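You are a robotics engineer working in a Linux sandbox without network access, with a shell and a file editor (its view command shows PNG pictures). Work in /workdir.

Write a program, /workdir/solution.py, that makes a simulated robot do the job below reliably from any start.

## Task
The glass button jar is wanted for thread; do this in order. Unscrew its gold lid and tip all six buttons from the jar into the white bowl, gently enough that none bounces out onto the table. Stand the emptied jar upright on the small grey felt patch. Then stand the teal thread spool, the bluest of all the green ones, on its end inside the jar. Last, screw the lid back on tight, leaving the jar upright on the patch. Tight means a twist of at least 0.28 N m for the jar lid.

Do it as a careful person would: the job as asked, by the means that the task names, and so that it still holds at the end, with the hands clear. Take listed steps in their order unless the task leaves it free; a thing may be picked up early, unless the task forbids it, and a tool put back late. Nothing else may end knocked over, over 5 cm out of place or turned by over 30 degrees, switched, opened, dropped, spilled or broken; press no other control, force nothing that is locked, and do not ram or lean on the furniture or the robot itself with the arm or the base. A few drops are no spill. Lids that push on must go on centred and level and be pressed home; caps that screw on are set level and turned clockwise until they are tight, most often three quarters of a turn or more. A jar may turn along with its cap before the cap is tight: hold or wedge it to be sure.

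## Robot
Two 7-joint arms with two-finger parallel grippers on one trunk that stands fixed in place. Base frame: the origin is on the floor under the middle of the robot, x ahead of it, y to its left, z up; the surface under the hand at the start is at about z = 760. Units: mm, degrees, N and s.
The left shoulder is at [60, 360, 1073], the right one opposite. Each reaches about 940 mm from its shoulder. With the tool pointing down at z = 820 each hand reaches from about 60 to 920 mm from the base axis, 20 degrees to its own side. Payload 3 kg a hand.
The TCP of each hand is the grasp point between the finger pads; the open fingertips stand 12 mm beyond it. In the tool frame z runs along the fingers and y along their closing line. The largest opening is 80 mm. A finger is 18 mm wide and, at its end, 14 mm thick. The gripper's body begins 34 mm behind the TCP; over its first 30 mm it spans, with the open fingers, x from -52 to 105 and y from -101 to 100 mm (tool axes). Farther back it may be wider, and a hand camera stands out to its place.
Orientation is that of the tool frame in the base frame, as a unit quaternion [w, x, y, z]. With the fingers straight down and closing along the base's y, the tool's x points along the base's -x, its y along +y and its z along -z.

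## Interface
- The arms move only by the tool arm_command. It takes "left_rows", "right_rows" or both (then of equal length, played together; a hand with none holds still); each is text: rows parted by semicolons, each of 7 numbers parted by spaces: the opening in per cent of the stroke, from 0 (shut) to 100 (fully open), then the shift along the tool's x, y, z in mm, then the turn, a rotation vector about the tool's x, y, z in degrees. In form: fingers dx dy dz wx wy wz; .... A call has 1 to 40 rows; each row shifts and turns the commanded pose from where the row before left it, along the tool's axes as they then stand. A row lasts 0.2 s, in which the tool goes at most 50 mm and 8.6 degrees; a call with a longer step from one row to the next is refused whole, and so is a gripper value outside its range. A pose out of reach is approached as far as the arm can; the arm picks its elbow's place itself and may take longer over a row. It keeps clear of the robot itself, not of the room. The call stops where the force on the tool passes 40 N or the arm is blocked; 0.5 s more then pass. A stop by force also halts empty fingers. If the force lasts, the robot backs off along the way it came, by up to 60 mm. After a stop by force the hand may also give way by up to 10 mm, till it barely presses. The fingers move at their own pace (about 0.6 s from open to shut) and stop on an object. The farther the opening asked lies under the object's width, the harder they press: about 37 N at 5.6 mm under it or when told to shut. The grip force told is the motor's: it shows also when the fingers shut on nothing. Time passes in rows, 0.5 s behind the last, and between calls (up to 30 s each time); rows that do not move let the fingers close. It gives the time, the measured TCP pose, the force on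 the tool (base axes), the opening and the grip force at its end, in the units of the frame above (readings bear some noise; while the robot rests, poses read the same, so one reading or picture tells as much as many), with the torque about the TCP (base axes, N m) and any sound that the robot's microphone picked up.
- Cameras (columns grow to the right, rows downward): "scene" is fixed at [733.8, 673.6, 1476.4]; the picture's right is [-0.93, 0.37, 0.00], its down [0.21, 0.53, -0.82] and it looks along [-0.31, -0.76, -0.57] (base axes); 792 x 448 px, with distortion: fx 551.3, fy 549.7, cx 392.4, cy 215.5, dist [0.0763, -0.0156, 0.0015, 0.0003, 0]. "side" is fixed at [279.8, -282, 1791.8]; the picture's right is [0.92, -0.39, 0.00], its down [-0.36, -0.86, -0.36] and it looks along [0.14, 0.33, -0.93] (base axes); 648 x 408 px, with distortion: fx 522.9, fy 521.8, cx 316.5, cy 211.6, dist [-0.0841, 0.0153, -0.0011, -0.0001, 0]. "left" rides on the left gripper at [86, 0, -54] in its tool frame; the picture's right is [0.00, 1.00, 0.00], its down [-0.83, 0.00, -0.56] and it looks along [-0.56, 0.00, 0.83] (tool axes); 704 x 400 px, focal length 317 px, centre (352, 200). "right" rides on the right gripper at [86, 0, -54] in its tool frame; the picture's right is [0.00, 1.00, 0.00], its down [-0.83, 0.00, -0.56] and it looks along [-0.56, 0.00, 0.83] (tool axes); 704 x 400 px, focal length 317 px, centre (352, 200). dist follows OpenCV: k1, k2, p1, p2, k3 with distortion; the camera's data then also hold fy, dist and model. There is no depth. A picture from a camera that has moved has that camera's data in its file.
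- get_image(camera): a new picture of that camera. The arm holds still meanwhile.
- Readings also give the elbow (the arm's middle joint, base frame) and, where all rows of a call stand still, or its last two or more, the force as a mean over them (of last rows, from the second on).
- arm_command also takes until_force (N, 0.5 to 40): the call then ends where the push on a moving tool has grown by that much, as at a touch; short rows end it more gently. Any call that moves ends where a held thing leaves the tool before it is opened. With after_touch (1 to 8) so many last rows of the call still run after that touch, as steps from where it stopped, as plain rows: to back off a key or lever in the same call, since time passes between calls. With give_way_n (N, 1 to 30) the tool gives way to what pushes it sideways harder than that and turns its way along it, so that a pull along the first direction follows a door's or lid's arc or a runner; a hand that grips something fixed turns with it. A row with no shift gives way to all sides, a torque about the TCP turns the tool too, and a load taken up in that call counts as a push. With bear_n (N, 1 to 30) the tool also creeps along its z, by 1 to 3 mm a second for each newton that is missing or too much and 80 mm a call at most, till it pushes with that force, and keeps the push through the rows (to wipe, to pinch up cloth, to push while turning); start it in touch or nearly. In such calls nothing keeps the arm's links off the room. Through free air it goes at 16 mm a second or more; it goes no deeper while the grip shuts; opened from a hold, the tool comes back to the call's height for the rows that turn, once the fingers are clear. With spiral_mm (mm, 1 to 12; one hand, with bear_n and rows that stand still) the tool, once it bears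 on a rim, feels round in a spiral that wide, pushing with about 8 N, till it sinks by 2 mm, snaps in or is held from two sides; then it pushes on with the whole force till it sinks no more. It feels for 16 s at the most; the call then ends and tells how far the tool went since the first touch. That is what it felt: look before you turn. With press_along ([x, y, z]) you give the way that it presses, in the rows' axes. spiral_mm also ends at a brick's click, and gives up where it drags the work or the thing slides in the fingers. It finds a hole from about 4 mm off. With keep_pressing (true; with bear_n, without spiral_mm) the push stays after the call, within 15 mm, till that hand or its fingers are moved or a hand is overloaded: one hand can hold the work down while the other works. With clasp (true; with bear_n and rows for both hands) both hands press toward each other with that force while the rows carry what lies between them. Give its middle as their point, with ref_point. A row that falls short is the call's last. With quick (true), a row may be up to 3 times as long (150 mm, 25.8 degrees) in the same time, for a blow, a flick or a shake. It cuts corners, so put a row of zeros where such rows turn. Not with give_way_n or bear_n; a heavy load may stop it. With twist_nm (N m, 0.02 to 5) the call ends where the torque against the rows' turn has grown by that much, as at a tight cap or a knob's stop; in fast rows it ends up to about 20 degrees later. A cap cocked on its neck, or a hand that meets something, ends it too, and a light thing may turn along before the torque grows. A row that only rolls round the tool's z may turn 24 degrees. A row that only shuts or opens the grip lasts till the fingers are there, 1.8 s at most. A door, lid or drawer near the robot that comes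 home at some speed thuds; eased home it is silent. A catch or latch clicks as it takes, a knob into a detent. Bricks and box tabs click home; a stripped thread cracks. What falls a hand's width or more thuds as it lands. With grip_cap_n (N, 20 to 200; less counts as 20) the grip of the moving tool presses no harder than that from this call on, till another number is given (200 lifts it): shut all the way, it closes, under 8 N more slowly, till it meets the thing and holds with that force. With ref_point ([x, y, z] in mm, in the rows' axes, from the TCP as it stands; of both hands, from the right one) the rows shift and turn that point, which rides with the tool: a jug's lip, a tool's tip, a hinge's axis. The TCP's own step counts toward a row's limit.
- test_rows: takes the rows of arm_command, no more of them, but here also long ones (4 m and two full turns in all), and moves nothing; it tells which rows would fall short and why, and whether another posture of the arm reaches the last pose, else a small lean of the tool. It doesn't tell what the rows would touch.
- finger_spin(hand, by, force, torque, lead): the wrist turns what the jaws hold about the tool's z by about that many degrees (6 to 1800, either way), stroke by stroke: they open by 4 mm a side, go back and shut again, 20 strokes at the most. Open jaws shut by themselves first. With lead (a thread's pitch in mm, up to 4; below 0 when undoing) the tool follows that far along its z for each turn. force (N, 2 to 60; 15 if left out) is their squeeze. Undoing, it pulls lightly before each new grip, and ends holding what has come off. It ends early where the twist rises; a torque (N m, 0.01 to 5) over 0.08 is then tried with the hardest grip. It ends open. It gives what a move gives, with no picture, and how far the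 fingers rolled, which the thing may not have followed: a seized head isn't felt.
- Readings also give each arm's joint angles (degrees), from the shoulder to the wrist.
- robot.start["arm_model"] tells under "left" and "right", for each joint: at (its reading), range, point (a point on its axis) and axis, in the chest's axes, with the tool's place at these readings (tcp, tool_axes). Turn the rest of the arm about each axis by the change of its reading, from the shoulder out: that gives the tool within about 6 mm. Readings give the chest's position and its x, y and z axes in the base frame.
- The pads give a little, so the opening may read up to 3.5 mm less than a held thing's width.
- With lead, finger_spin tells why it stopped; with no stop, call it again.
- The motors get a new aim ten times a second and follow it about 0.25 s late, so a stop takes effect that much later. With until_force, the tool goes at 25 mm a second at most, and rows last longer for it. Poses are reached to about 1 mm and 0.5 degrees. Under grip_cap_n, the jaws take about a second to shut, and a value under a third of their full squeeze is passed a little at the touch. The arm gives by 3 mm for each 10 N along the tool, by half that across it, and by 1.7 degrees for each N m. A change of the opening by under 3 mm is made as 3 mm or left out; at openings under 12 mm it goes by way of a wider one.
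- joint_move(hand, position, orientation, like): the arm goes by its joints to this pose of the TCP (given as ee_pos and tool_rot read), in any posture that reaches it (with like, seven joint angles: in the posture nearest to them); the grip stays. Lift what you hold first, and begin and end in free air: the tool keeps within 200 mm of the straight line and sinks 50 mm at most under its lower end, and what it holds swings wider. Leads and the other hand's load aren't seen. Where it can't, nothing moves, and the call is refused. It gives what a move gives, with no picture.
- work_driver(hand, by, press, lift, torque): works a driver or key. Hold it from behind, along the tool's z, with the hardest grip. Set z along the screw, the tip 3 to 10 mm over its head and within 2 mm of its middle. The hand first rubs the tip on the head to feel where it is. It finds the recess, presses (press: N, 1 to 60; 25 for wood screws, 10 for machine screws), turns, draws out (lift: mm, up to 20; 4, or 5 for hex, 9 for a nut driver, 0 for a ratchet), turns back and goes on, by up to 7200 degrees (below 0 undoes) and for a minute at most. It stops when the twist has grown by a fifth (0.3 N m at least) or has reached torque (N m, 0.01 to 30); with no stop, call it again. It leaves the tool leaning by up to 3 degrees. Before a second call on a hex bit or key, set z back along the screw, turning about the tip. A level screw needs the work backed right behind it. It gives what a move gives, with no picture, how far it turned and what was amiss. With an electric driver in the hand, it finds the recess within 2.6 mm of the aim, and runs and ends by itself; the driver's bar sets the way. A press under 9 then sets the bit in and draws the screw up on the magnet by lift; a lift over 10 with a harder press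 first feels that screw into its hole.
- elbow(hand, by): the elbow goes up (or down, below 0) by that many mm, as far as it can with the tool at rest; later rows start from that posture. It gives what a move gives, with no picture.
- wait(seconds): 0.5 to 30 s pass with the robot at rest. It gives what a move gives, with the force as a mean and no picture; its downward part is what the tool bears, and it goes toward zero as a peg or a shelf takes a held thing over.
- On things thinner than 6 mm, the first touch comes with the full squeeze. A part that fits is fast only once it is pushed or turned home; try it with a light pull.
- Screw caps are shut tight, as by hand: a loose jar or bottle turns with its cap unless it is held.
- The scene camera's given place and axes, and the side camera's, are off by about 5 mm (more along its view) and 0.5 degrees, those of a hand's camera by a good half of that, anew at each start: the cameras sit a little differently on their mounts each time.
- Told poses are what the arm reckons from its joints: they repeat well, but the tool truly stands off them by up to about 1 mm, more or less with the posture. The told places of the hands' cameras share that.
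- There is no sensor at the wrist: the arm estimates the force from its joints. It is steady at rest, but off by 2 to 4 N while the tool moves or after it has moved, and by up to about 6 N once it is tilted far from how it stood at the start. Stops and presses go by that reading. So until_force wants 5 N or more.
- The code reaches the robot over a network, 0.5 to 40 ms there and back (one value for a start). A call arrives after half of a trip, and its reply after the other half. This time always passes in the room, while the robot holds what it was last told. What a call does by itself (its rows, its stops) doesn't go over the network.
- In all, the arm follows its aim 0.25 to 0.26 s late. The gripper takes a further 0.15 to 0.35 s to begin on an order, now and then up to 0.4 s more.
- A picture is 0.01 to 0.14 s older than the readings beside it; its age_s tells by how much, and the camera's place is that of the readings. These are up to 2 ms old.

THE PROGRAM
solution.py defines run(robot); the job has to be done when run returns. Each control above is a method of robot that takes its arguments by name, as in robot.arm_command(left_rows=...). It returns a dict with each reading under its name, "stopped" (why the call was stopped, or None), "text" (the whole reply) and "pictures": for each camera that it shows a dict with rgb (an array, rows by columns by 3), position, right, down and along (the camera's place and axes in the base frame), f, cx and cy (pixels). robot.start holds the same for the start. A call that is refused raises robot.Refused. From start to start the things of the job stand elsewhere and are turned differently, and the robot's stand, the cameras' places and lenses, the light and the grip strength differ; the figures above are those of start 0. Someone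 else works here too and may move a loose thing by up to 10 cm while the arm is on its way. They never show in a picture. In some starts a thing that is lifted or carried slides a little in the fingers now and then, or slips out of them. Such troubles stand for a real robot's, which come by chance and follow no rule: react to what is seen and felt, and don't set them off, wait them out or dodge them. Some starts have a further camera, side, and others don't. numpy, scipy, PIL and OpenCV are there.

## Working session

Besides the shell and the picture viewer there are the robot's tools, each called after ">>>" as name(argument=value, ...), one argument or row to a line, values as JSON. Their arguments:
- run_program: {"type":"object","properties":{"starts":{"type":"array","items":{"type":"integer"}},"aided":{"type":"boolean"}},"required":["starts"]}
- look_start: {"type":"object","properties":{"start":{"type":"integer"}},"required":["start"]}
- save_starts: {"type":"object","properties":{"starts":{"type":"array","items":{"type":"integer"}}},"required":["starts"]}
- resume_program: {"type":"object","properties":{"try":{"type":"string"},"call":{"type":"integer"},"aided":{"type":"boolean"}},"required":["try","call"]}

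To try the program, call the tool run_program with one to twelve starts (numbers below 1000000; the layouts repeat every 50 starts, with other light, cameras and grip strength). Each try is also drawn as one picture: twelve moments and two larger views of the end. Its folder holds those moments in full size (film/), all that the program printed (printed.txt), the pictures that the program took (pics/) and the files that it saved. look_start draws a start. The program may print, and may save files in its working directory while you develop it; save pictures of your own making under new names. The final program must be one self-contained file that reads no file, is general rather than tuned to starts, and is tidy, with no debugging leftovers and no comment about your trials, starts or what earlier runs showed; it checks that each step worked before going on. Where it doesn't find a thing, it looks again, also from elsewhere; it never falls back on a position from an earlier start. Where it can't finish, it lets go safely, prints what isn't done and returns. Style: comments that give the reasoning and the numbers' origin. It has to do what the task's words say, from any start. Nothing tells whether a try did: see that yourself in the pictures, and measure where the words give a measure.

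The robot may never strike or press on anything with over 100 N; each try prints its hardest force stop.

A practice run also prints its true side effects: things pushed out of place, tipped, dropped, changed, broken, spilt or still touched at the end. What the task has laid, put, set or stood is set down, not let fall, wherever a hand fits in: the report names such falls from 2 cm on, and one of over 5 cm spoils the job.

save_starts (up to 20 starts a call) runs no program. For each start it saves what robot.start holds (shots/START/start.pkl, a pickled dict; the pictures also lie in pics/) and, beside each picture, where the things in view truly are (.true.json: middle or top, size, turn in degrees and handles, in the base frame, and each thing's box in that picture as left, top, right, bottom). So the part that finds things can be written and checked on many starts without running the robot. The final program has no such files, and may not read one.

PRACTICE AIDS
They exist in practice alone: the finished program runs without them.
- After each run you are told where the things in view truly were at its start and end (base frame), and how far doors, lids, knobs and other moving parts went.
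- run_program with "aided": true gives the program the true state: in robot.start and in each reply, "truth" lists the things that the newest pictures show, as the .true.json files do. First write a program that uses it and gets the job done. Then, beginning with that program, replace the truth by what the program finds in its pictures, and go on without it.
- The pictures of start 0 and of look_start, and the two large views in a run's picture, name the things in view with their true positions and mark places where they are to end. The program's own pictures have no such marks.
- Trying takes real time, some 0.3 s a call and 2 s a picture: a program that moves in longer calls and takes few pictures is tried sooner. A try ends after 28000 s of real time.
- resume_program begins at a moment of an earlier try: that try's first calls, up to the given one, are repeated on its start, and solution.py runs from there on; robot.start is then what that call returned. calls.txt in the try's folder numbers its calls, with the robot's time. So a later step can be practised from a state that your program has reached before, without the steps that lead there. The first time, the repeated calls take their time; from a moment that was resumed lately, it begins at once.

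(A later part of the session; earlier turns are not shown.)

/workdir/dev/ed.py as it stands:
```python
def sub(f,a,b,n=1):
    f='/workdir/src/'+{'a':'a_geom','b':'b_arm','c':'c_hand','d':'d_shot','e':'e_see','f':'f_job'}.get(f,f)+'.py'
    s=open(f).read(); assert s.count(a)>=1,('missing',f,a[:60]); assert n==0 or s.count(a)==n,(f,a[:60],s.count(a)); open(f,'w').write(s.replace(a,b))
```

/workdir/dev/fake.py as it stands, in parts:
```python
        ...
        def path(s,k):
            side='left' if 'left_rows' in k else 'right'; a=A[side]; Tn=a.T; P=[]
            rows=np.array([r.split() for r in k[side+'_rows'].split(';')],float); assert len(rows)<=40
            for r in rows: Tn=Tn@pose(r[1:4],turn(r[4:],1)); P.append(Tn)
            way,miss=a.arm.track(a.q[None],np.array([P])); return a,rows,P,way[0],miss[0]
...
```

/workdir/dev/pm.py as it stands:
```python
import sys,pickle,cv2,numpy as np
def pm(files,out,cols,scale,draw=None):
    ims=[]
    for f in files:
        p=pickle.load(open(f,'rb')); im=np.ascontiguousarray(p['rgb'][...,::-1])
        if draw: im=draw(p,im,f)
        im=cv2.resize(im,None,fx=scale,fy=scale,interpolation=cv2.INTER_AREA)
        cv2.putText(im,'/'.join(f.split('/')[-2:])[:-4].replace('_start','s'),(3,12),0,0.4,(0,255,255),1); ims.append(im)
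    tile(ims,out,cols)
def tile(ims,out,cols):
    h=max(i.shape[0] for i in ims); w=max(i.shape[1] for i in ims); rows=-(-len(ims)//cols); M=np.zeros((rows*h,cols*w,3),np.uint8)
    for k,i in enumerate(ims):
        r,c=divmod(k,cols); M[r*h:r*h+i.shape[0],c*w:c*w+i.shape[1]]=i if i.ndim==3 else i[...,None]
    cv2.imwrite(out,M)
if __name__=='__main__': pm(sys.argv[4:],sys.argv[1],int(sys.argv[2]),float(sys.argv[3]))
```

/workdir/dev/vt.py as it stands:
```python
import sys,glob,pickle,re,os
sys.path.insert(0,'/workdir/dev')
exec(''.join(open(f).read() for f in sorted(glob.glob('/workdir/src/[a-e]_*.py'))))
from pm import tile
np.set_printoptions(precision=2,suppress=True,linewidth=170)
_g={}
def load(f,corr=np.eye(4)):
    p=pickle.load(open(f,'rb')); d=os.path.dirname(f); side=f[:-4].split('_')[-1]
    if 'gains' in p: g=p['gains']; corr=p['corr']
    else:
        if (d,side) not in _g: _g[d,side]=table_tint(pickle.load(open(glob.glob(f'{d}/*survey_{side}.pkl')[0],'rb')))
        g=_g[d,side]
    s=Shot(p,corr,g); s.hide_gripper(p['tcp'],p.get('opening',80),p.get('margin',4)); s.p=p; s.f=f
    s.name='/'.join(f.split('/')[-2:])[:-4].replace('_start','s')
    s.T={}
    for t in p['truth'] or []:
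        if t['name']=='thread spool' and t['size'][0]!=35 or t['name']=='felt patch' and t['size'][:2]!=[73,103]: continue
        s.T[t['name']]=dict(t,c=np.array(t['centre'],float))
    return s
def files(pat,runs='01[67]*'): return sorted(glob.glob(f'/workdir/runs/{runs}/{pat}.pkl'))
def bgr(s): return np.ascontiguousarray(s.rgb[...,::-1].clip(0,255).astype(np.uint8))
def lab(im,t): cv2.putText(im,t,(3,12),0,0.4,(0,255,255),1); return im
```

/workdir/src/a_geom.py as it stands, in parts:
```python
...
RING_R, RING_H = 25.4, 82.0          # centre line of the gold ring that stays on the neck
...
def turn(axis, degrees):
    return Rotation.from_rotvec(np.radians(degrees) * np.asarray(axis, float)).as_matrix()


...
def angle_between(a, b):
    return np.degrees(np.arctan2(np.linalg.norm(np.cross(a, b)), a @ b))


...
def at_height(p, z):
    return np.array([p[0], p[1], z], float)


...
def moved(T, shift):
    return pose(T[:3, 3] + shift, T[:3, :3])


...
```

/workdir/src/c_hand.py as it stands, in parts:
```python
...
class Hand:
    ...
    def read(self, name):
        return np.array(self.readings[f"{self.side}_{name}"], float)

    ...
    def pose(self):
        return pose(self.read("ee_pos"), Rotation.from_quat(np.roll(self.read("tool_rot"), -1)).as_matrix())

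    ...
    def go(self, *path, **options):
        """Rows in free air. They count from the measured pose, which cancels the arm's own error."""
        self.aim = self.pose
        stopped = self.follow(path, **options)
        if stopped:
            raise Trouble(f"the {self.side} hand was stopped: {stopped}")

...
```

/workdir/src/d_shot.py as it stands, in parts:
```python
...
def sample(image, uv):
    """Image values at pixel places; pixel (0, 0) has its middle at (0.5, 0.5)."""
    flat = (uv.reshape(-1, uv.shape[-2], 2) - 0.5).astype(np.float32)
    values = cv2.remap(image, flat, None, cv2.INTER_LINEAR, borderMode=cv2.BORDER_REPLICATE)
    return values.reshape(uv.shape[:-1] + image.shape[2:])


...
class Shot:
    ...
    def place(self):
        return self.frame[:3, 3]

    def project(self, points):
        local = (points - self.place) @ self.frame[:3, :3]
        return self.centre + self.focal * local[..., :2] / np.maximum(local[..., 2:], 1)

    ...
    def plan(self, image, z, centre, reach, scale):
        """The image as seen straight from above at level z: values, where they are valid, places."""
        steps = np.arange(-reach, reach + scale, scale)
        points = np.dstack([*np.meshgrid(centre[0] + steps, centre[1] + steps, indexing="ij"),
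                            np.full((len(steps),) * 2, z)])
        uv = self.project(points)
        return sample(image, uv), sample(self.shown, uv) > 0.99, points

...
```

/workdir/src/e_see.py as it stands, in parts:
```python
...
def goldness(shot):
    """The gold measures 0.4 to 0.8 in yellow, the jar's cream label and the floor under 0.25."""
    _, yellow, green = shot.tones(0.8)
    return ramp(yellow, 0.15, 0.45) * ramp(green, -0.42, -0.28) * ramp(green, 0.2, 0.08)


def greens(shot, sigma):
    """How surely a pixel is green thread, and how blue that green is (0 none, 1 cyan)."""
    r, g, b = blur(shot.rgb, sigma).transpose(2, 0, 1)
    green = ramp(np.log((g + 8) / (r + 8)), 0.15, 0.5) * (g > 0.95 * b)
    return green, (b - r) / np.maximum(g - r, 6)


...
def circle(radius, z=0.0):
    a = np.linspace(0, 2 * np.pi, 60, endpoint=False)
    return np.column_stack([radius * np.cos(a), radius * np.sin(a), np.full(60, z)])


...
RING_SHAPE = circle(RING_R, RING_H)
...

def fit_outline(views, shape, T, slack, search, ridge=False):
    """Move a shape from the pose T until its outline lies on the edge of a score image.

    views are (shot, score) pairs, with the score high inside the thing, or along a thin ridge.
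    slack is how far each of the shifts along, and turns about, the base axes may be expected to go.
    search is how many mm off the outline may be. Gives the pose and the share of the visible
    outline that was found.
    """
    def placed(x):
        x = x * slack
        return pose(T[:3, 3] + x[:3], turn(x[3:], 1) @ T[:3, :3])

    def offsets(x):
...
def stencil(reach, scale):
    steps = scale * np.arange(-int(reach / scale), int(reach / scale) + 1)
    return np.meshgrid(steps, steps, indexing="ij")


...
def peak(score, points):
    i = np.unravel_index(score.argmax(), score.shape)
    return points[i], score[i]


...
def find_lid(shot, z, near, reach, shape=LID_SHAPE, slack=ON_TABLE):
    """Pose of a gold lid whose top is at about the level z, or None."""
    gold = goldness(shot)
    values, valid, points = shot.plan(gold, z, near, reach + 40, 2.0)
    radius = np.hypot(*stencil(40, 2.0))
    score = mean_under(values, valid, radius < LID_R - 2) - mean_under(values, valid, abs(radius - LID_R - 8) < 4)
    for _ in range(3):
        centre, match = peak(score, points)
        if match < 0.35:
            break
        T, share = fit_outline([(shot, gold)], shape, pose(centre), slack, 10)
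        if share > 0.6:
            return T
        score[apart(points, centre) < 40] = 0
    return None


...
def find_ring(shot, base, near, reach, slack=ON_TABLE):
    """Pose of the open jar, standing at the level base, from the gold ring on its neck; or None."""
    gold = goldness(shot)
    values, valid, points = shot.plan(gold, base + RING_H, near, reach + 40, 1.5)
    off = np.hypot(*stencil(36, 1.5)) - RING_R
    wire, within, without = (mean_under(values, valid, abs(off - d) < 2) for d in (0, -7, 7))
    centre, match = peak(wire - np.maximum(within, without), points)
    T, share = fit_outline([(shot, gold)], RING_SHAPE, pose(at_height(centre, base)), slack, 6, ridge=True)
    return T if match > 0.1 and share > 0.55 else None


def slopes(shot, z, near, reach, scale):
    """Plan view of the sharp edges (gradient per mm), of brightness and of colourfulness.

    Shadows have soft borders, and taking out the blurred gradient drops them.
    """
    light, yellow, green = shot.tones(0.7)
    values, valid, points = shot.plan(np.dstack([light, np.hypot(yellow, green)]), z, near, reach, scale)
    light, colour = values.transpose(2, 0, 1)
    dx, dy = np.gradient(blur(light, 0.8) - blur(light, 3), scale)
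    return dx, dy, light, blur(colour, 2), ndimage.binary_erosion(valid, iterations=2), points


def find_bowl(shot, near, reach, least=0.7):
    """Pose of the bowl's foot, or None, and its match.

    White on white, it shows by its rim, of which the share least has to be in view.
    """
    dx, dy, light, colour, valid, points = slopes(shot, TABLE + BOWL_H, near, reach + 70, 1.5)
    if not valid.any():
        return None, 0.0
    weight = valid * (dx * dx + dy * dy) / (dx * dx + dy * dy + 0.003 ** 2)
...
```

View /tmp/a.png

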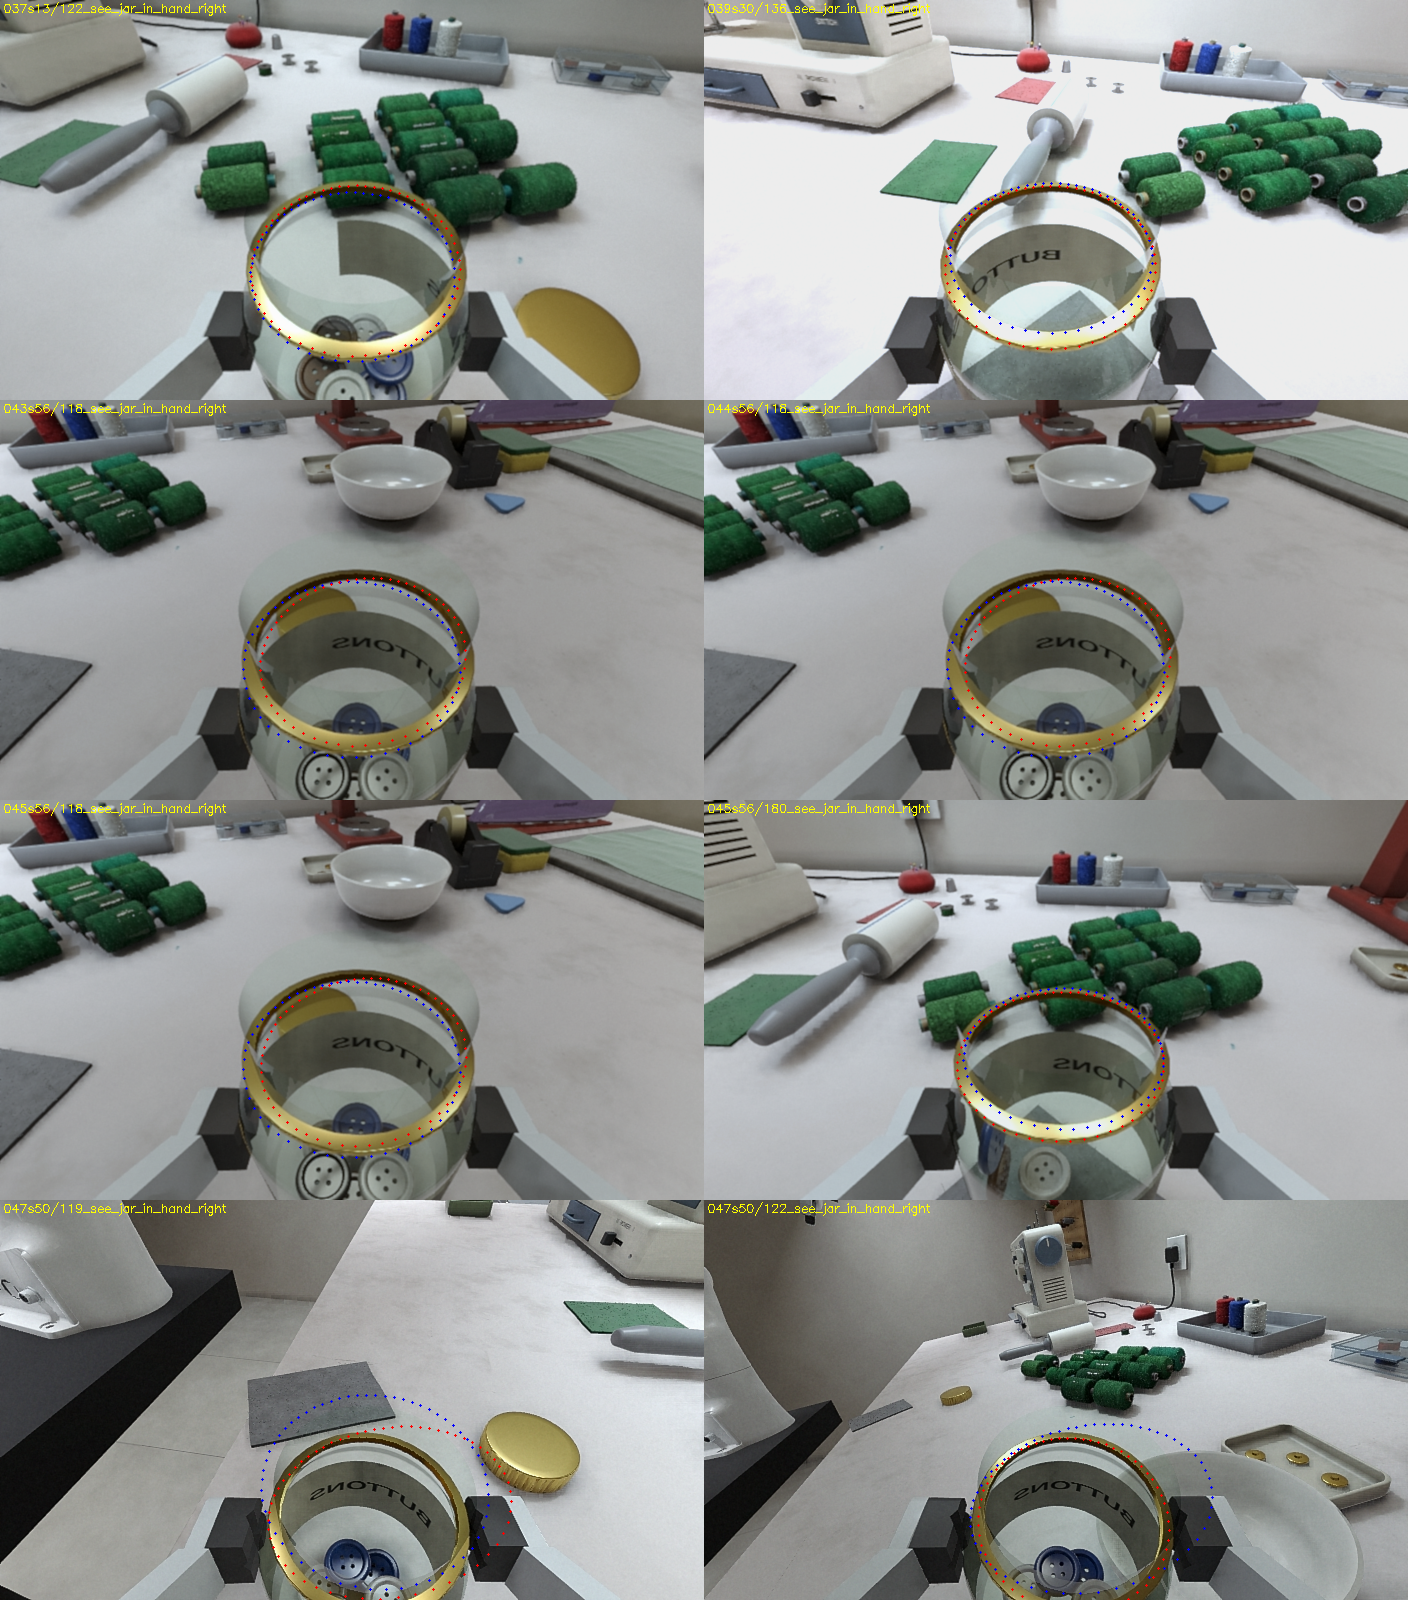

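```bash
cd /workdir; cat src/a_geom.py src/d_shot.py; cat dev/ed.py
```

```text
"""Empty the button jar into the bowl, stand it on the felt, put the teal spool in and close it.

The holder, as a rule the right hand, takes the jar from the side and pours. The worker, the other
hand, deals with the lid and the spool.
Things are found with the two hand cameras and looked at again just before they are touched.
Units are mm, degrees and N; a pose is a 4 x 4 matrix in the base frame.
"""
from collections import namedtuple

import cv2
import numpy as np
from scipy import ndimage
from scipy.optimize import least_squares
from scipy.spatial.distance import cdist
from scipy.spatial.transform import Rotation

# Sizes of the things, as measured on them. Heights on the jar count from its base.
TABLE = 760.0
JAR_R, JAR_H, JAR_FLOOR = 32.0, 98.0, 4.0
RING_R, RING_H = 25.4, 82.0          # centre line of the gold ring that stays on the neck
LID_R, LID_H, LID_TOP = 27.0, 15.0, 101.0
BOWL_R, BOWL_H = 60.0, 51.0
FELT_SIZE, FELT_H = (103.0, 73.0), 3.0
SPOOL_R, SPOOL_L, STUB = 17.5, 49.0, 3.5   # wound body, and the core that stands out at each end
X, Y, Z = np.eye(3)


class Trouble(Exception):
    """A step did not work out; the caller may look again and repeat it."""


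# ---------------------------------------------------------------- geometry

def unit(v):
    return v / np.linalg.norm(v, axis=-1, keepdims=True)


def turn(axis, degrees):
    return Rotation.from_rotvec(np.radians(degrees) * np.asarray(axis, float)).as_matrix()


def toward(heading):
    return turn(Z, heading) @ X


def heading_of(v):
    return np.degrees(np.arctan2(v[1], v[0]))


def angle_between(a, b):
    return np.degrees(np.arctan2(np.linalg.norm(np.cross(a, b)), a @ b))


def swing(a, b):
    """The smallest rotation that takes direction a to direction b."""
    return Rotation.align_vectors([b], [a])[0].as_matrix()


def at_height(p, z):
    return np.array([p[0], p[1], z], float)


def apart(a, b):
    """Distance as seen from above."""
    return np.linalg.norm(np.asarray(a)[..., :2] - np.asarray(b)[..., :2], axis=-1)


def pose(p, R=None):
    T = np.eye(4)
    T[:3, 3] = p
    if R is not None:
        T[:3, :3] = R
    return T


def moved(T, shift):
    return pose(T[:3, 3] + shift, T[:3, :3])


def spun(T, centre, degrees):
    """T turned about the vertical through centre."""
    return pose(centre, turn(Z, degrees)) @ pose(-np.asarray(centre)) @ T


def tool(heading, lean=0.0):
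    """Tool orientation: fingers swung from straight down toward heading by lean.

    With a positive lean the hand's camera is on the lower side, with a negative one on top.
    """
    return turn(Z, heading) @ turn(Y, -lean) @ np.diag([-1.0, 1.0, -1.0])


def densify(poses, step, twist):
    """The poses with enough others between them that no step is over step mm or twist degrees."""
    out = [poses[0]]
    for a, b in zip(poses, poses[1:]):
        shift = b[:3, 3] - a[:3, 3]
        spin = Rotation.from_matrix(a[:3, :3].T @ b[:3, :3]).as_rotvec(degrees=True)
        n = max(1, int(np.ceil(max(np.linalg.norm(shift) / step, np.linalg.norm(spin) / twist) - 1e-6)))
        parts = np.arange(1, n + 1)[:, None] / n
        turns = Rotation.from_rotvec(parts * spin, degrees=True).as_matrix()
        out += [pose(a[:3, 3] + s * shift, a[:3, :3] @ R) for s, R in zip(parts, turns)]
    return out


# ---------------------------------------------------------------- pictures

def told_pose(picture):
    return pose(picture["position"], np.transpose([picture[k] for k in ("right", "down", "along")]))


def blur(image, sigma):
    return cv2.GaussianBlur(image, (0, 0), sigma)


def sample(image, uv):
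    """Image values at pixel places; pixel (0, 0) has its middle at (0.5, 0.5)."""
    flat = (uv.reshape(-1, uv.shape[-2], 2) - 0.5).astype(np.float32)
    values = cv2.remap(image, flat, None, cv2.INTER_LINEAR, borderMode=cv2.BORDER_REPLICATE)
    return values.reshape(uv.shape[:-1] + image.shape[2:])


def table_tint(picture):
    """Channel gains that make the table grey; it fills the brighter half of a view from above."""
    rgb = blur(picture["rgb"].astype(np.float32), 2).reshape(-1, 3)
    level = rgb.mean(1)
    colour = np.median(rgb[(level > np.median(level[rgb.max(1) < 245])) & (rgb.max(1) < 245)], 0)
    return (colour.mean() / colour).astype(np.float32)


class Shot:
    """One picture with its camera's place, white-balanced, and with hidden parts marked."""

    def __init__(self, picture, correction, gains):
        self.told = told_pose(picture)
        self.frame = self.told @ correction
        self.focal = np.array([picture["f"], picture.get("fy", picture["f"])], float)
        self.centre = np.array([picture["cx"], picture["cy"]], float)
        rgb = np.ascontiguousarray(picture["rgb"])
        if picture.get("dist") is not None:
            K = np.vstack([np.column_stack([np.diag(self.focal), self.centre]), Z])
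            rgb = cv2.undistort(rgb, K, np.array(picture["dist"], float))
        # Balancing must not tint what is burnt out, so all channels are cut at the same level.
        self.rgb = np.minimum(rgb * gains, 255 * gains.min()).astype(np.float32)
        self.shown = np.zeros(rgb.shape[:2], np.float32)
        self.shown[2:-2, 2:-2] = 1

    @property
    def place(self):
        return self.frame[:3, 3]

    def project(self, points):
        local = (points - self.place) @ self.frame[:3, :3]
        return self.centre + self.focal * local[..., :2] / np.maximum(local[..., 2:], 1)

    def hit(self, uv, z):
        """Where the lines of sight through these pixels meet the level z."""
        flat = (np.asarray(uv) - self.centre) / self.focal
        sight = np.concatenate([flat, np.ones_like(flat[..., :1])], -1) @ self.frame[:3, :3].T
        return self.place + sight * (z - self.place[2]) / np.minimum(sight[..., 2:], -1e-3)

    def cover(self, points):
        """Mask of the pixels inside the outline of a convex solid."""
        mask = np.zeros(self.shown.shape, np.uint8)
        if ((points - self.place) @ self.frame[:3, 2]).min() > 5:
            cv2.fillConvexPoly(mask, cv2.convexHull(self.project(points).astype(np.int32)), 1)
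        return mask > 0

    def hide_gripper(self, T, opening, margin):
        """Mark what a gripper at T hides: pads, slanting shanks and body, grown by margin mm."""
        m, inner = margin, opening / 2
        solids = [[(x, side * y, z) for x in (-9 - m, 9 + m) for y, z in section]
                  for side in (-1, 1) for section in (
                      [(y, z) for y in (inner - m, inner + 14 + m) for z in (12 + m, -8 - m)],
                      [(inner + 4 - m, -8), (inner + 16 + m, -4), (inner + 14 - m, -36), (inner + 38 + m, -36)])]
        solids.append([(x, y, z) for x in (-20, 20) for y in (-100, 100) for z in (-34, -110)])
        for solid in solids:
            self.shown[self.cover(np.array(solid) @ T[:3, :3].T + T[:3, 3])] = 0

    def plan(self, image, z, centre, reach, scale):
        """The image as seen straight from above at level z: values, where they are valid, places."""
        steps = np.arange(-reach, reach + scale, scale)
        points = np.dstack([*np.meshgrid(centre[0] + steps, centre[1] + steps, indexing="ij"),
                            np.full((len(steps),) * 2, z)])
        uv = self.project(points)
        return sample(image, uv), sample(self.shown, uv) > 0.99, points

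    def tones(self, sigma):
        """Log brightness, and how yellow and how green each pixel is, free of the exposure."""
        r, g, b = np.log(blur(self.rgb, sigma) + 8).transpose(2, 0, 1)
        return (r + g + b) / 3, (r + g) / 2 - b, g - r


def sub(f,a,b,n=1):
    f='/workdir/src/'+{'a':'a_geom','b':'b_arm','c':'c_hand','d':'d_shot','e':'e_see','f':'f_job'}.get(f,f)+'.py'
    s=open(f).read(); assert s.count(a)>=1,('missing',f,a[:60]); assert n==0 or s.count(a)==n,(f,a[:60],s.count(a)); open(f,'w').write(s.replace(a,b))
```

```bash
cd /workdir; python3 - <<'E'
exec(open('dev/ed.py').read())
sub('e','''def greens(shot, sigma):''','''def thin_gold(shot, place):
    """Goldness of what is as thin as the neck's ring at that place. The lid may lie right behind it."""
    gold = goldness(shot)
    size = int(9 * shot.focal[0] / np.linalg.norm(place - shot.place))
    return gold - ndimage.grey_opening(gold, (size, size))


def greens(shot, sigma):''')
sub('e','def fit_outline(views, shape, T, slack, search, ridge=False):','def fit_outline(views, shape, T, slack, search, ridge=False, axes=np.eye(3)):')
sub('e','''    slack is how far each of the shifts along, and turns about, the base axes may be expected to go.''','''    slack is how far each of the shifts along, and turns about, the axes may be expected to go.''')
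sub('e','''        return pose(T[:3, 3] + x[:3], turn(x[3:], 1) @ T[:3, :3])''','''        return pose(T[:3, 3] + axes @ x[:3], turn(axes @ x[3:], 1) @ T[:3, :3])''')
sub('e','''    return T if match > 0.1 and share > 0.55 else None

''','''    return T if match > 0.1 and share > 0.55 else None


def find_held_ring(shot, hand, jar):
    """Pose of the open jar in the fingers of a hand, near the pose jar; or None.

    The pads let it slide along the tool's x and z and swing about its y, and in no other way.
    """
    axes, ring = hand[:3, :3], jar @ pose(RING_H * Z)
    gold = thin_gold(shot, ring[:3, 3])
    x, z = stencil(30, 2.0)
    middles = ring[:3, 3] + np.outer(x, axes[:, 0]) + np.outer(z, axes[:, 2])
    best = (-1, ring)
    for angle in range(-32, 33, 4):
        R = turn(axes[:, 1], angle) @ ring[:3, :3]
        uv = shot.project(middles[:, None] + circle(RING_R) @ R.T)
        seen = sample(shot.shown, uv)
        middle, match = peak((sample(gold, uv) * seen).sum(1) / np.maximum(seen.sum(1), 45), middles)
        best = max(best, (match, pose(middle, R)), key=lambda b: b[0])
    T, share = fit_outline([(shot, gold)], circle(RING_R), best[1], (4, 1, 4, 1, 8, 1), 4, True, axes)
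    return T @ pose(-RING_H * Z) if share > 0.6 else None

''')
sub('e','''    gold = goldness(shot)
    values, valid, points = shot.plan(gold, base + RING_H, near, reach + 40, 1.5)''','''    gold = thin_gold(shot, at_height(near, base + RING_H))
    values, valid, points = shot.plan(gold, base + RING_H, near, reach + 40, 1.5)''')
E
cat > dev/b_inhand.py <<'E'
exec(open('/workdir/dev/vt.py').read())
import time
fs=files('*_see_jar_in_hand_*','0[34]*'); print(len(fs))
bad=[];E=[];G=[];t0=time.time();rng=np.random.default_rng(0)
for f in fs:
    s=load(f); t=s.T.get('button jar')
    if t is None or 'held' not in s.p: continue
    T0=s.p['tcp']@s.p['held']
    if len(sys.argv)>1: T0=s.p['tcp']@pose((rng.uniform(-8,20),0,rng.uniform(-8,8)),turn(Y,rng.uniform(-18,18)))@s.p['held']
    if '047_start50/122' in f or '048_' in f: continue
    J=find_held_ring(s,s.p['tcp'],T0)
    if J is None: print(s.name,'None'); J=T0
    c=J[:3]@(0,0,49,1); e=c-t['c']; dt=angle_between(J[:3,2],Z)-t['tilt']
    E.append((np.linalg.norm(e),abs(dt)))
    H=np.linalg.inv(J)@s.p['tcp']; G.append((H[2,3],np.hypot(*H[:2,3]),90-angle_between(H[:3,2],-Z),s.p['opening']))
    if G[-1][0]>60 or abs(G[-1][2]-8)>10: print('   slid',s.name,np.round(G[-1],1))
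    if np.linalg.norm(e)>5 or abs(dt)>4:
        print(s.name,e,round(dt,1),'moved',round(angle_between(J[:3,2],T0[:3,2]),1),(J-T0)[:3,3])
        im=bgr(s)
        for P,col in ((T0,(255,0,0)),(J,(0,0,255))):
            for u in s.project(RING_SHAPE@P[:3,:3].T+P[:3,3]): cv2.circle(im,tuple(u.astype(int)),1,col,-1)
        bad.append(lab(im,s.name))
print(np.percentile(E,(50,90,99,100),axis=0),(time.time()-t0)/len(E)); print(np.percentile(G,(0,1,10,50,90,99,100),axis=0))
if bad: tile(bad[:8],'/tmp/a.png',2)
E
python3 dev/b_inhand.py; python3 dev/b_inhand.py p | grep -v slid
```

```text
378
   slid 040s68/303_see_jar_in_hand_right [76.4  6.3 11.6 60.7]
   slid 040s68/307_see_jar_in_hand_right [76.5  6.2 14.  60.7]
043s56/121_see_jar_in_hand_right [-3.95 -2.3   1.12] -6.4 moved 1.5 [2.37 2.35 3.96]
044s56/121_see_jar_in_hand_right [-3.79 -2.12  1.92] -6.4 moved 1.7 [2.84 1.72 3.98]
045s56/121_see_jar_in_hand_right [-3.63 -2.45  1.4 ] -6.6 moved 1.7 [2.79 2.08 3.94]
045s56/180_see_jar_in_hand_right [-3.6  -2.14  2.9 ] -0.5 moved 0.5 [-3.35 -0.62  0.74]
   slid 047s50/119_see_jar_in_hand_right [74.   7.8  9.4 61.1]
   slid 047s50/140_see_jar_in_hand_right [74.1  6.3  7.1 60.5]
   slid 047s50/142_see_jar_in_hand_right [73.5  5.6 16.4 60.5]
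047s50/142_see_jar_in_hand_right [-0.92 -1.2   3.12] 6.0 moved 8.9 [ 4.91  9.49 -0.24]
   slid 047s50/144_see_jar_in_hand_right [72.7  4.8 16.3 60.5]
047s50/144_see_jar_in_hand_right [-3.23  0.79  2.43] 4.7 moved 0.7 [0.09 0.27 0.08]
   slid 047s50/149_see_jar_in_hand_right [73.4  7.3  3.6 59.8]
   slid 047s50/158_see_jar_in_hand_right [74.1  8.8  1.2 59.8]
[[2.02 0.74]
 [3.28 1.8 ]
 [4.74 4.99]
 [5.09 6.56]] 0.08945249242985502
[[48.64  3.65  0.55 59.8 ]
 [49.58  4.29  0.86 60.5 ]
 [50.8   5.61  7.12 61.4 ]
 [52.29  7.65  8.61 62.1 ]
 [54.47  9.52  9.8  63.1 ]
 [74.01 13.68 11.73 63.3 ]
 [76.47 14.46 16.4  63.5 ]]
378
043s56/121_see_jar_in_hand_right [-3.87 -2.41  1.08] -6.4 moved 16.8 [-5.51 14.72  1.22]
044s56/121_see_jar_in_hand_right [-3.72 -2.19  1.87] -6.4 moved 4.3 [-2.53  9.68  4.55]
045s56/121_see_jar_in_hand_right [-3.68 -2.38  1.46] -6.6 moved 8.8 [ 0.93  7.37 -6.82]
047s50/142_see_jar_in_hand_right [-0.86 -1.25  3.05] 6.0 moved 5.9 [ 6.83 -5.38 -2.57]
047s50/144_see_jar_in_hand_right [-3.25  0.69  2.48] 4.8 moved 13.7 [ -5.64 -19.46   8.04]
[[2.02 0.73]
 [3.33 1.81]
 [4.8  5.11]
 [4.86 6.64]] 0.09898003238312741
[[48.63  3.53  0.45 59.8 ]
 [49.56  4.41  0.96 60.5 ]
 [50.87  5.75  7.1  61.4 ]
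 [52.29  7.65  8.63 62.1 ]
 [54.58  9.54  9.78 63.1 ]
 [73.89 13.53 12.09 63.3 ]
 [76.77 14.45 16.17 63.5 ]]
```

```bash
cd /workdir; cat > dev/moved.py <<'E'
# python3 dev/moved.py RUN name: when a thing's true place changed
import pickle,glob,sys,os
d=glob.glob(f'/workdir/runs/{sys.argv[1]}*')[0]; last={}
for f in sorted(glob.glob(d+'/[0-9]*_*.pkl'),key=lambda f:int(os.path.basename(f).split('_')[0])):
    for k in pickle.load(open(f,'rb')).get('truth') or []:
        if any(n in k['name'] for n in sys.argv[2:]):
            key=(k['name'],tuple(k['size'])); v=(k['centre'],k.get('tilt'),k.get('yaw',k.get('turn')))
            if key not in last or last[key][0]!=v: print(os.path.basename(f)[:-4],k['name'],v,'prev seen',last.get(key,(0,''))[1])
            last[key]=(v,os.path.basename(f)[:3])
E
python3 dev/moved.py 047_start79 bowl; ./lg 047_start79 60 150 | cut -c1-170 | grep -v "find_\|shot\|grip_lid\|fingers\|take" | head -60
```

```text
003_survey_left damping bowl ([484.0, 15.0, 786.0], 0, 119.0) prev seen 
155_see_felt_left damping bowl ([485.0, 9.0, 786.0], 0, 111.0) prev seen 140
 60 59.6 camera_correction -> (T[-2.5 2.6 -2.1] ,1.30) 
 60 59.6 <calibrate T[-2.5 2.6 -2.1]  
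 63 65.0 open_jar 
 63 65.0 plan_hold ((-40,40),(-50,10),(-50,-10))
 63 65.0 see_jar 
 66 69.3 <see_jar [554. -185.3 760.] err [-1. 1.7] 
 66 69.3 holds [554. -185.3 760.] ((-40,40),(-50,10),(-50,-10))
 66 69.3 <holds -> ([5]) 
 66 69.3 <plan_hold -> ([5]) 
 68 74.1 hold_jar ([5])
 78 82.9 descend right T[548.7 -193.6 813.] z[64 76 -14]
 79 85.6 right.feel T[548.7 -193.6 813.] z[64 76 -14] -> False T[547.8 -193.9 812.6] z[64 75 -14] 
 82 89.4 lid_hand_over [5]
 88 95.5 descend left T[555.7 -187.5 861.8] z[-42 -7 -91] 3
 89 97.6 left.feel T[555.7 -187.5 861.8] z[-42 -7 -91] -> False T[556.3 -187.4 862.2] z[-41 -8 -91] 
 108 150.0 left.feel T[554.6 -185.5 880.3] z[0 -42 -91] -> False T[554.3 -185.5 880.1] z[0 -42 -91] 
 109 151.7 lid_spots 
 109 151.7 holds [447.5 201.3 763.] ((40,-40),(10,-50),(-10,-50))
 109 151.7 <holds -> [5] 
 109 151.7 <lid_spots -> [20] 
 109 151.7 put_aside left [20]
 112 158.2 set_down left T[590.9 -129.5 774.5] z[-36 -21 -91]
 114 163.2 STOP arm_command stopped in row 13 (left hand): the force on the tool changed by as much as was asked; the commanded pose now lies on the r
 114 163.2 left.feel T[590.9 -129.5 759.5] z[-36 -21 -91] -> True T[591. -130.5 774.6] z[-37 -21 -91] 
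 116 165.4 pour 
 120 172.2 see_jar_in_hand 
 121 172.2 <see_jar_in_hand -> . 
 121 172.2 plan_pour 
 122 172.2 <plan_pour -> ((120,-25),[4]) 
 123 176.3 tip (120,-25) True
 123 176.3 see_jar_in_hand 
 124 176.3 <see_jar_in_hand -> . 
 125 179.5 see_jar_in_hand 
 126 179.5 <see_jar_in_hand -> . 
 127 181.8 see_jar_in_hand 
 128 181.8 <see_jar_in_hand -> . 
 132 197.9 see_jar_in_hand 
 133 197.9 <see_jar_in_hand -> . 
 133 197.9 <tip -> True 
 133 197.9 check_empty 
 133 197.9 jar_to_felt 
 133 197.9 see_felt 
 136 202.0 <see_felt [447.5 201.3 763.] err [0.5 1.3] 
 137 204.4 felt_places 
 137 204.4 holds [447.5 201.3 763.] ((40,-40),(10,-50),(-10,-50))
 137 204.4 <holds -> [5] 
 137 204.4 <felt_places -> ([447.5 201.3 763.]) 
 137 204.4 carry_jar right ([447.5 201.3 763.])
 139 209.4 see_jar_in_hand 
 140 209.4 <see_jar_in_hand -> . 
 140 209.4 set_down right T[453.1 198.2 812.9] z[-89 43 -15]
 142 212.7 STOP arm_command stopped in row 10 (right hand): the force on the tool changed by as much as was asked; the commanded pose now lies on the 
 142 212.7 right.feel T[453.1 198.2 797.9] z[-89 43 -15] -> True T[452.9 198.1 817.2] z[-89 43 -15] 
 143 213.8 <carry_jar -> True 
 143 213.8 release_jar 
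 145 214.5 test_rows: right hand would fall short: row 2, 3 (row 2: the arm is stretched; short by 27.0 mm and 0.0 degrees; another posture of the arm
```

```bash
cd /workdir; R=runs/047_start79; ./lg 047_start79 143 156 | cut -c1-250;  awk '$1>=139 && $1<=156' $R/poses.txt | sed 's/ L .* R / R /' | cut -c1-200; python3 dev/top.py 047_start79 149 150
```

```text
 143 213.8 right.fingers 80 opening 80.0 
 143 213.8 <carry_jar -> True 
 143 213.8 release_jar 
 144 214.5 right.fingers 80 opening 80.0 
 145 214.5 test_rows: right hand would fall short: row 2, 3 (row 2: the arm is stretched; short by 27.0 mm and 0.0 degrees; another posture of the arm
 152 231.5 see_felt 
 155 234.6 shot 155_see_felt_left.pkl
 155 234.6 find_felt [447.5 201.3 760.] 110 [447.3 201.1 763.] T[447.5 201.3 763.]  -> (T[447.5 201.3 763.] ,0.80) 
 155 234.6 <see_felt [447.5 201.3 763.] err [0.5 0.3] 
 155 234.6 see_jar 
139 arm_c R [454.0,198.4,836.2] o63.0 F[0.4,-3.7,-0.4] M[-0.54,-0.36,-0.29] q[30,73,15,56,53,100,47]
141 arm_c R [452.9,198.0,827.8] o63.0 F[0.2,-4.3,-1.4] M[-0.46,-0.38,-0.25] q[30,75,15,53,53,101,48]
142 arm_c R [452.9,198.1,817.2] o63.0 F[0.9,-4.8,-1.5] M[-0.39,-0.15,-0.32] q[30,76,15,53,52,100,47]
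143 arm_c R [452.8,198.1,817.1] o80.0 F[1.1,-4.8,-1.5] M[-0.35,-0.19,-0.32] q[30,76,15,53,52,100,47]
144 arm_c R [452.9,198.1,817.2] o80.0 F[1.0,-4.7,-1.5] M[-0.36,-0.18,-0.31] q[30,76,15,53,52,100,47]
147 arm_c R [493.5,178.8,896.8] o80.0 F[0.0,-4.1,-1.1] M[-0.33,-0.09,-0.42] q[26,71,16,50,52,106,53]
148 joint R [598.2,42.2,1161.7] o80.0 F[-0.1,-2.0,-1.5] M[-0.16,-0.05,-0.11] q[16,37,9,64,51,106,54]
149 joint R [554.5,-145.2,1409.4] o80.0 F[0.1,-2.0,0.0] M[-0.11,-0.11,0.03] q[6,3,-2,76,52,107,54]
150 joint R [361.4,-311.0,1571.3] o80.0 F[0.7,-0.5,-1.8] M[0.14,-0.06,0.03] q[-1,-32,-14,90,53,107,54]
151 joint R [391.6,-408.5,1338.8] o80.0 F[0.5,0.6,-1.0] M[-0.01,0.08,0.01] q[-8,-33,-12,113,23,105,26]
152 joint R [301.0,-499.7,1150.1] o80.0 F[0.6,-0.8,0.5] M[-0.01,-0.05,-0.03] q[-15,-34,-10,137,-6,102,-2]
153 joint R [299.9,-500.3,1150.3] o80.0 F[0.3,-0.9,-0.6] M[0.07,-0.02,-0.03] q[-15,-35,-10,137,-7,102,-2]
154 joint R [300.1,-500.3,1150.0] o80.0 F[0.5,-0.6,-0.2] M[0.02,0.0,0.0] q[-15,-35,-10,137,-7,102,-2]
156 joint R [300.2,-500.0,1150.0] o80.0 F[1.2,-0.4,0.0] M[0.0,0.09,0.1] q[-15,-35,-10,137,-7,102,-2]
149 right [ 16.  37.   9.  64.  51. 106.  54.] [  8.   3.  -4.  77.  53. 107.  53.] clutter gap 137.0 at [ 641. -123. 1255.] link 7 step 3
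150 right [  6.   3.  -2.  76.  53. 107.  54.] [ -1. -32. -14.  90.  53. 107.  54.] clutter gap 259.0 at [  60. -360.  813.] link 0 step 0
```

View /tmp/a.png

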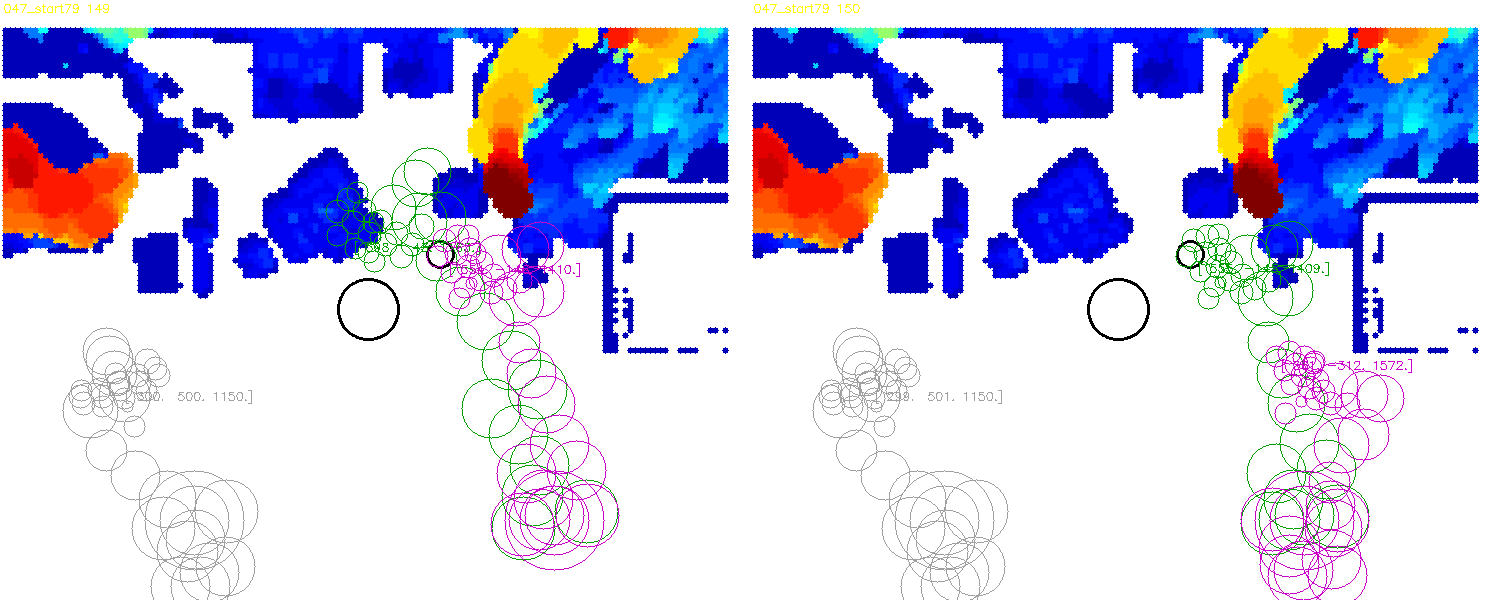

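```bash
cd /workdir; R=runs/047_start87; python3 dev/moved.py 047_start87 "felt patch" "button jar" | grep -v "green" | tail -22; ./lg 047_start87 0 400 | grep "find_felt\|<see_jar \|<screw\|shift_jar" | cut -c1-200; python3 dev/pm.py /tmp/a.png 2 1 $R/*see_felt*.pkl
```

```text
003_survey_left button jar ([395.0, 75.0, 809.0], 0, -160.0) prev seen 
003_survey_left felt patch ([397.0, 208.0, 761.0], 0, 45.0) prev seen 
117_see_jar_in_hand_right button jar ([395.0, 75.0, 831.0], 0, -160.0) prev seen 085
120_see_jar_in_hand_right button jar ([233.0, -233.0, 868.0], 3, 115.0) prev seen 117
122_see_jar_in_hand_right button jar ([250.0, -231.0, 870.0], 60, 103.0) prev seen 120
124_see_jar_in_hand_right button jar ([296.0, -232.0, 890.0], 100, 85.0) prev seen 122
129_see_jar_in_hand_right button jar ([238.0, -234.0, 869.0], 1, 116.0) prev seen 124
132_see_felt_left button jar ([238.0, -234.0, 868.0], 1, 116.0) prev seen 129
138_see_jar_in_hand_right button jar ([410.0, 199.0, 833.0], 1, -64.0) prev seen 132
149_see_felt_left button jar ([408.0, 199.0, 812.0], 0, -65.0) prev seen 138
149_see_felt_left felt patch ([621.0, 435.0, 761.0], 0, -85.0) prev seen 
266_see_jar_in_hand_right button jar ([411.0, 199.0, 812.0], 0, -65.0) prev seen 260
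266_see_jar_in_hand_right felt patch ([399.0, 209.0, 761.0], 0, 45.0) prev seen 260
312_close_jar_right button jar ([411.0, 199.0, 812.0], 0, -66.0) prev seen 271
312_close_jar_right felt patch ([398.0, 211.0, 761.0], 0, 45.0) prev seen 271
 30 18.8 find_felt [450.4 262.4 760.] 480 -> (T[396.4 206.4 763.] ,0.83) cpu 1.9
 30 18.8 find_felt [449.4 -259.5 760.] 480 -> (None,0.46) cpu 1.8
 34 30.2 <see_jar [397.1 75.3 760.] err [2.1 0.3] 
 42 36.0 find_felt [396.4 206.4 760.] 110 [397.1 75.3 760.] T[396.4 206.4 763.]  -> (T[398.4 208.4 763.] ,0.85) 
 46 39.1 <see_jar [396.1 75.9 760.] err [1.1 0.9] 
 63 62.4 <see_jar [396.1 75.7 760.] err [1.1 0.7] 
 132 191.7 find_felt [398.4 208.4 760.] 110 [236. -227. 872.4] T[398.4 208.4 763.]  -> (T[398.4 208.4 763.] ,0.79) 
 149 226.4 find_felt [398.4 208.4 760.] 110 [408.7 199. 763.] T[398.4 208.4 763.]  -> (T[398.4 208.4 763.] ,0.84) 
 151 227.9 <see_jar [409.6 199.4 763.] err [1.6 0.4] 
 155 230.9 find_felt [398.4 208.4 760.] 110 [409.6 199.4 763.] T[398.4 208.4 763.]  -> (T[398.4 208.4 763.] ,0.84) 
 157 232.2 <see_jar [409. 199.5 763.] err [1. 0.5] 
 159 233.1 <see_jar [409.1 199.9 763.] err [1.1 0.9] 
 223 314.5 <see_jar [408.9 200. 763.] err [0.9 1.] 
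 228 318.4 <see_jar [409.4 199.1 763.] err [1.4 0.1] 
 230 319.3 <see_jar [409.7 199.2 763.] err [1.7 0.2] 
 234 321.9 <see_jar [409.4 199.4 763.] err [1.4 0.4] 
 309 422.9 <screw_down -> 0.89 
 323 445.8 find_felt [398.4 208.4 760.] 110 [410.6 198.5 763.] T[398.4 208.4 763.]  -> (T[400.4 210.4 763.] ,0.80) 
 325 447.2 <see_jar [413. 201.1 763.] err [2. 2.1] 
```

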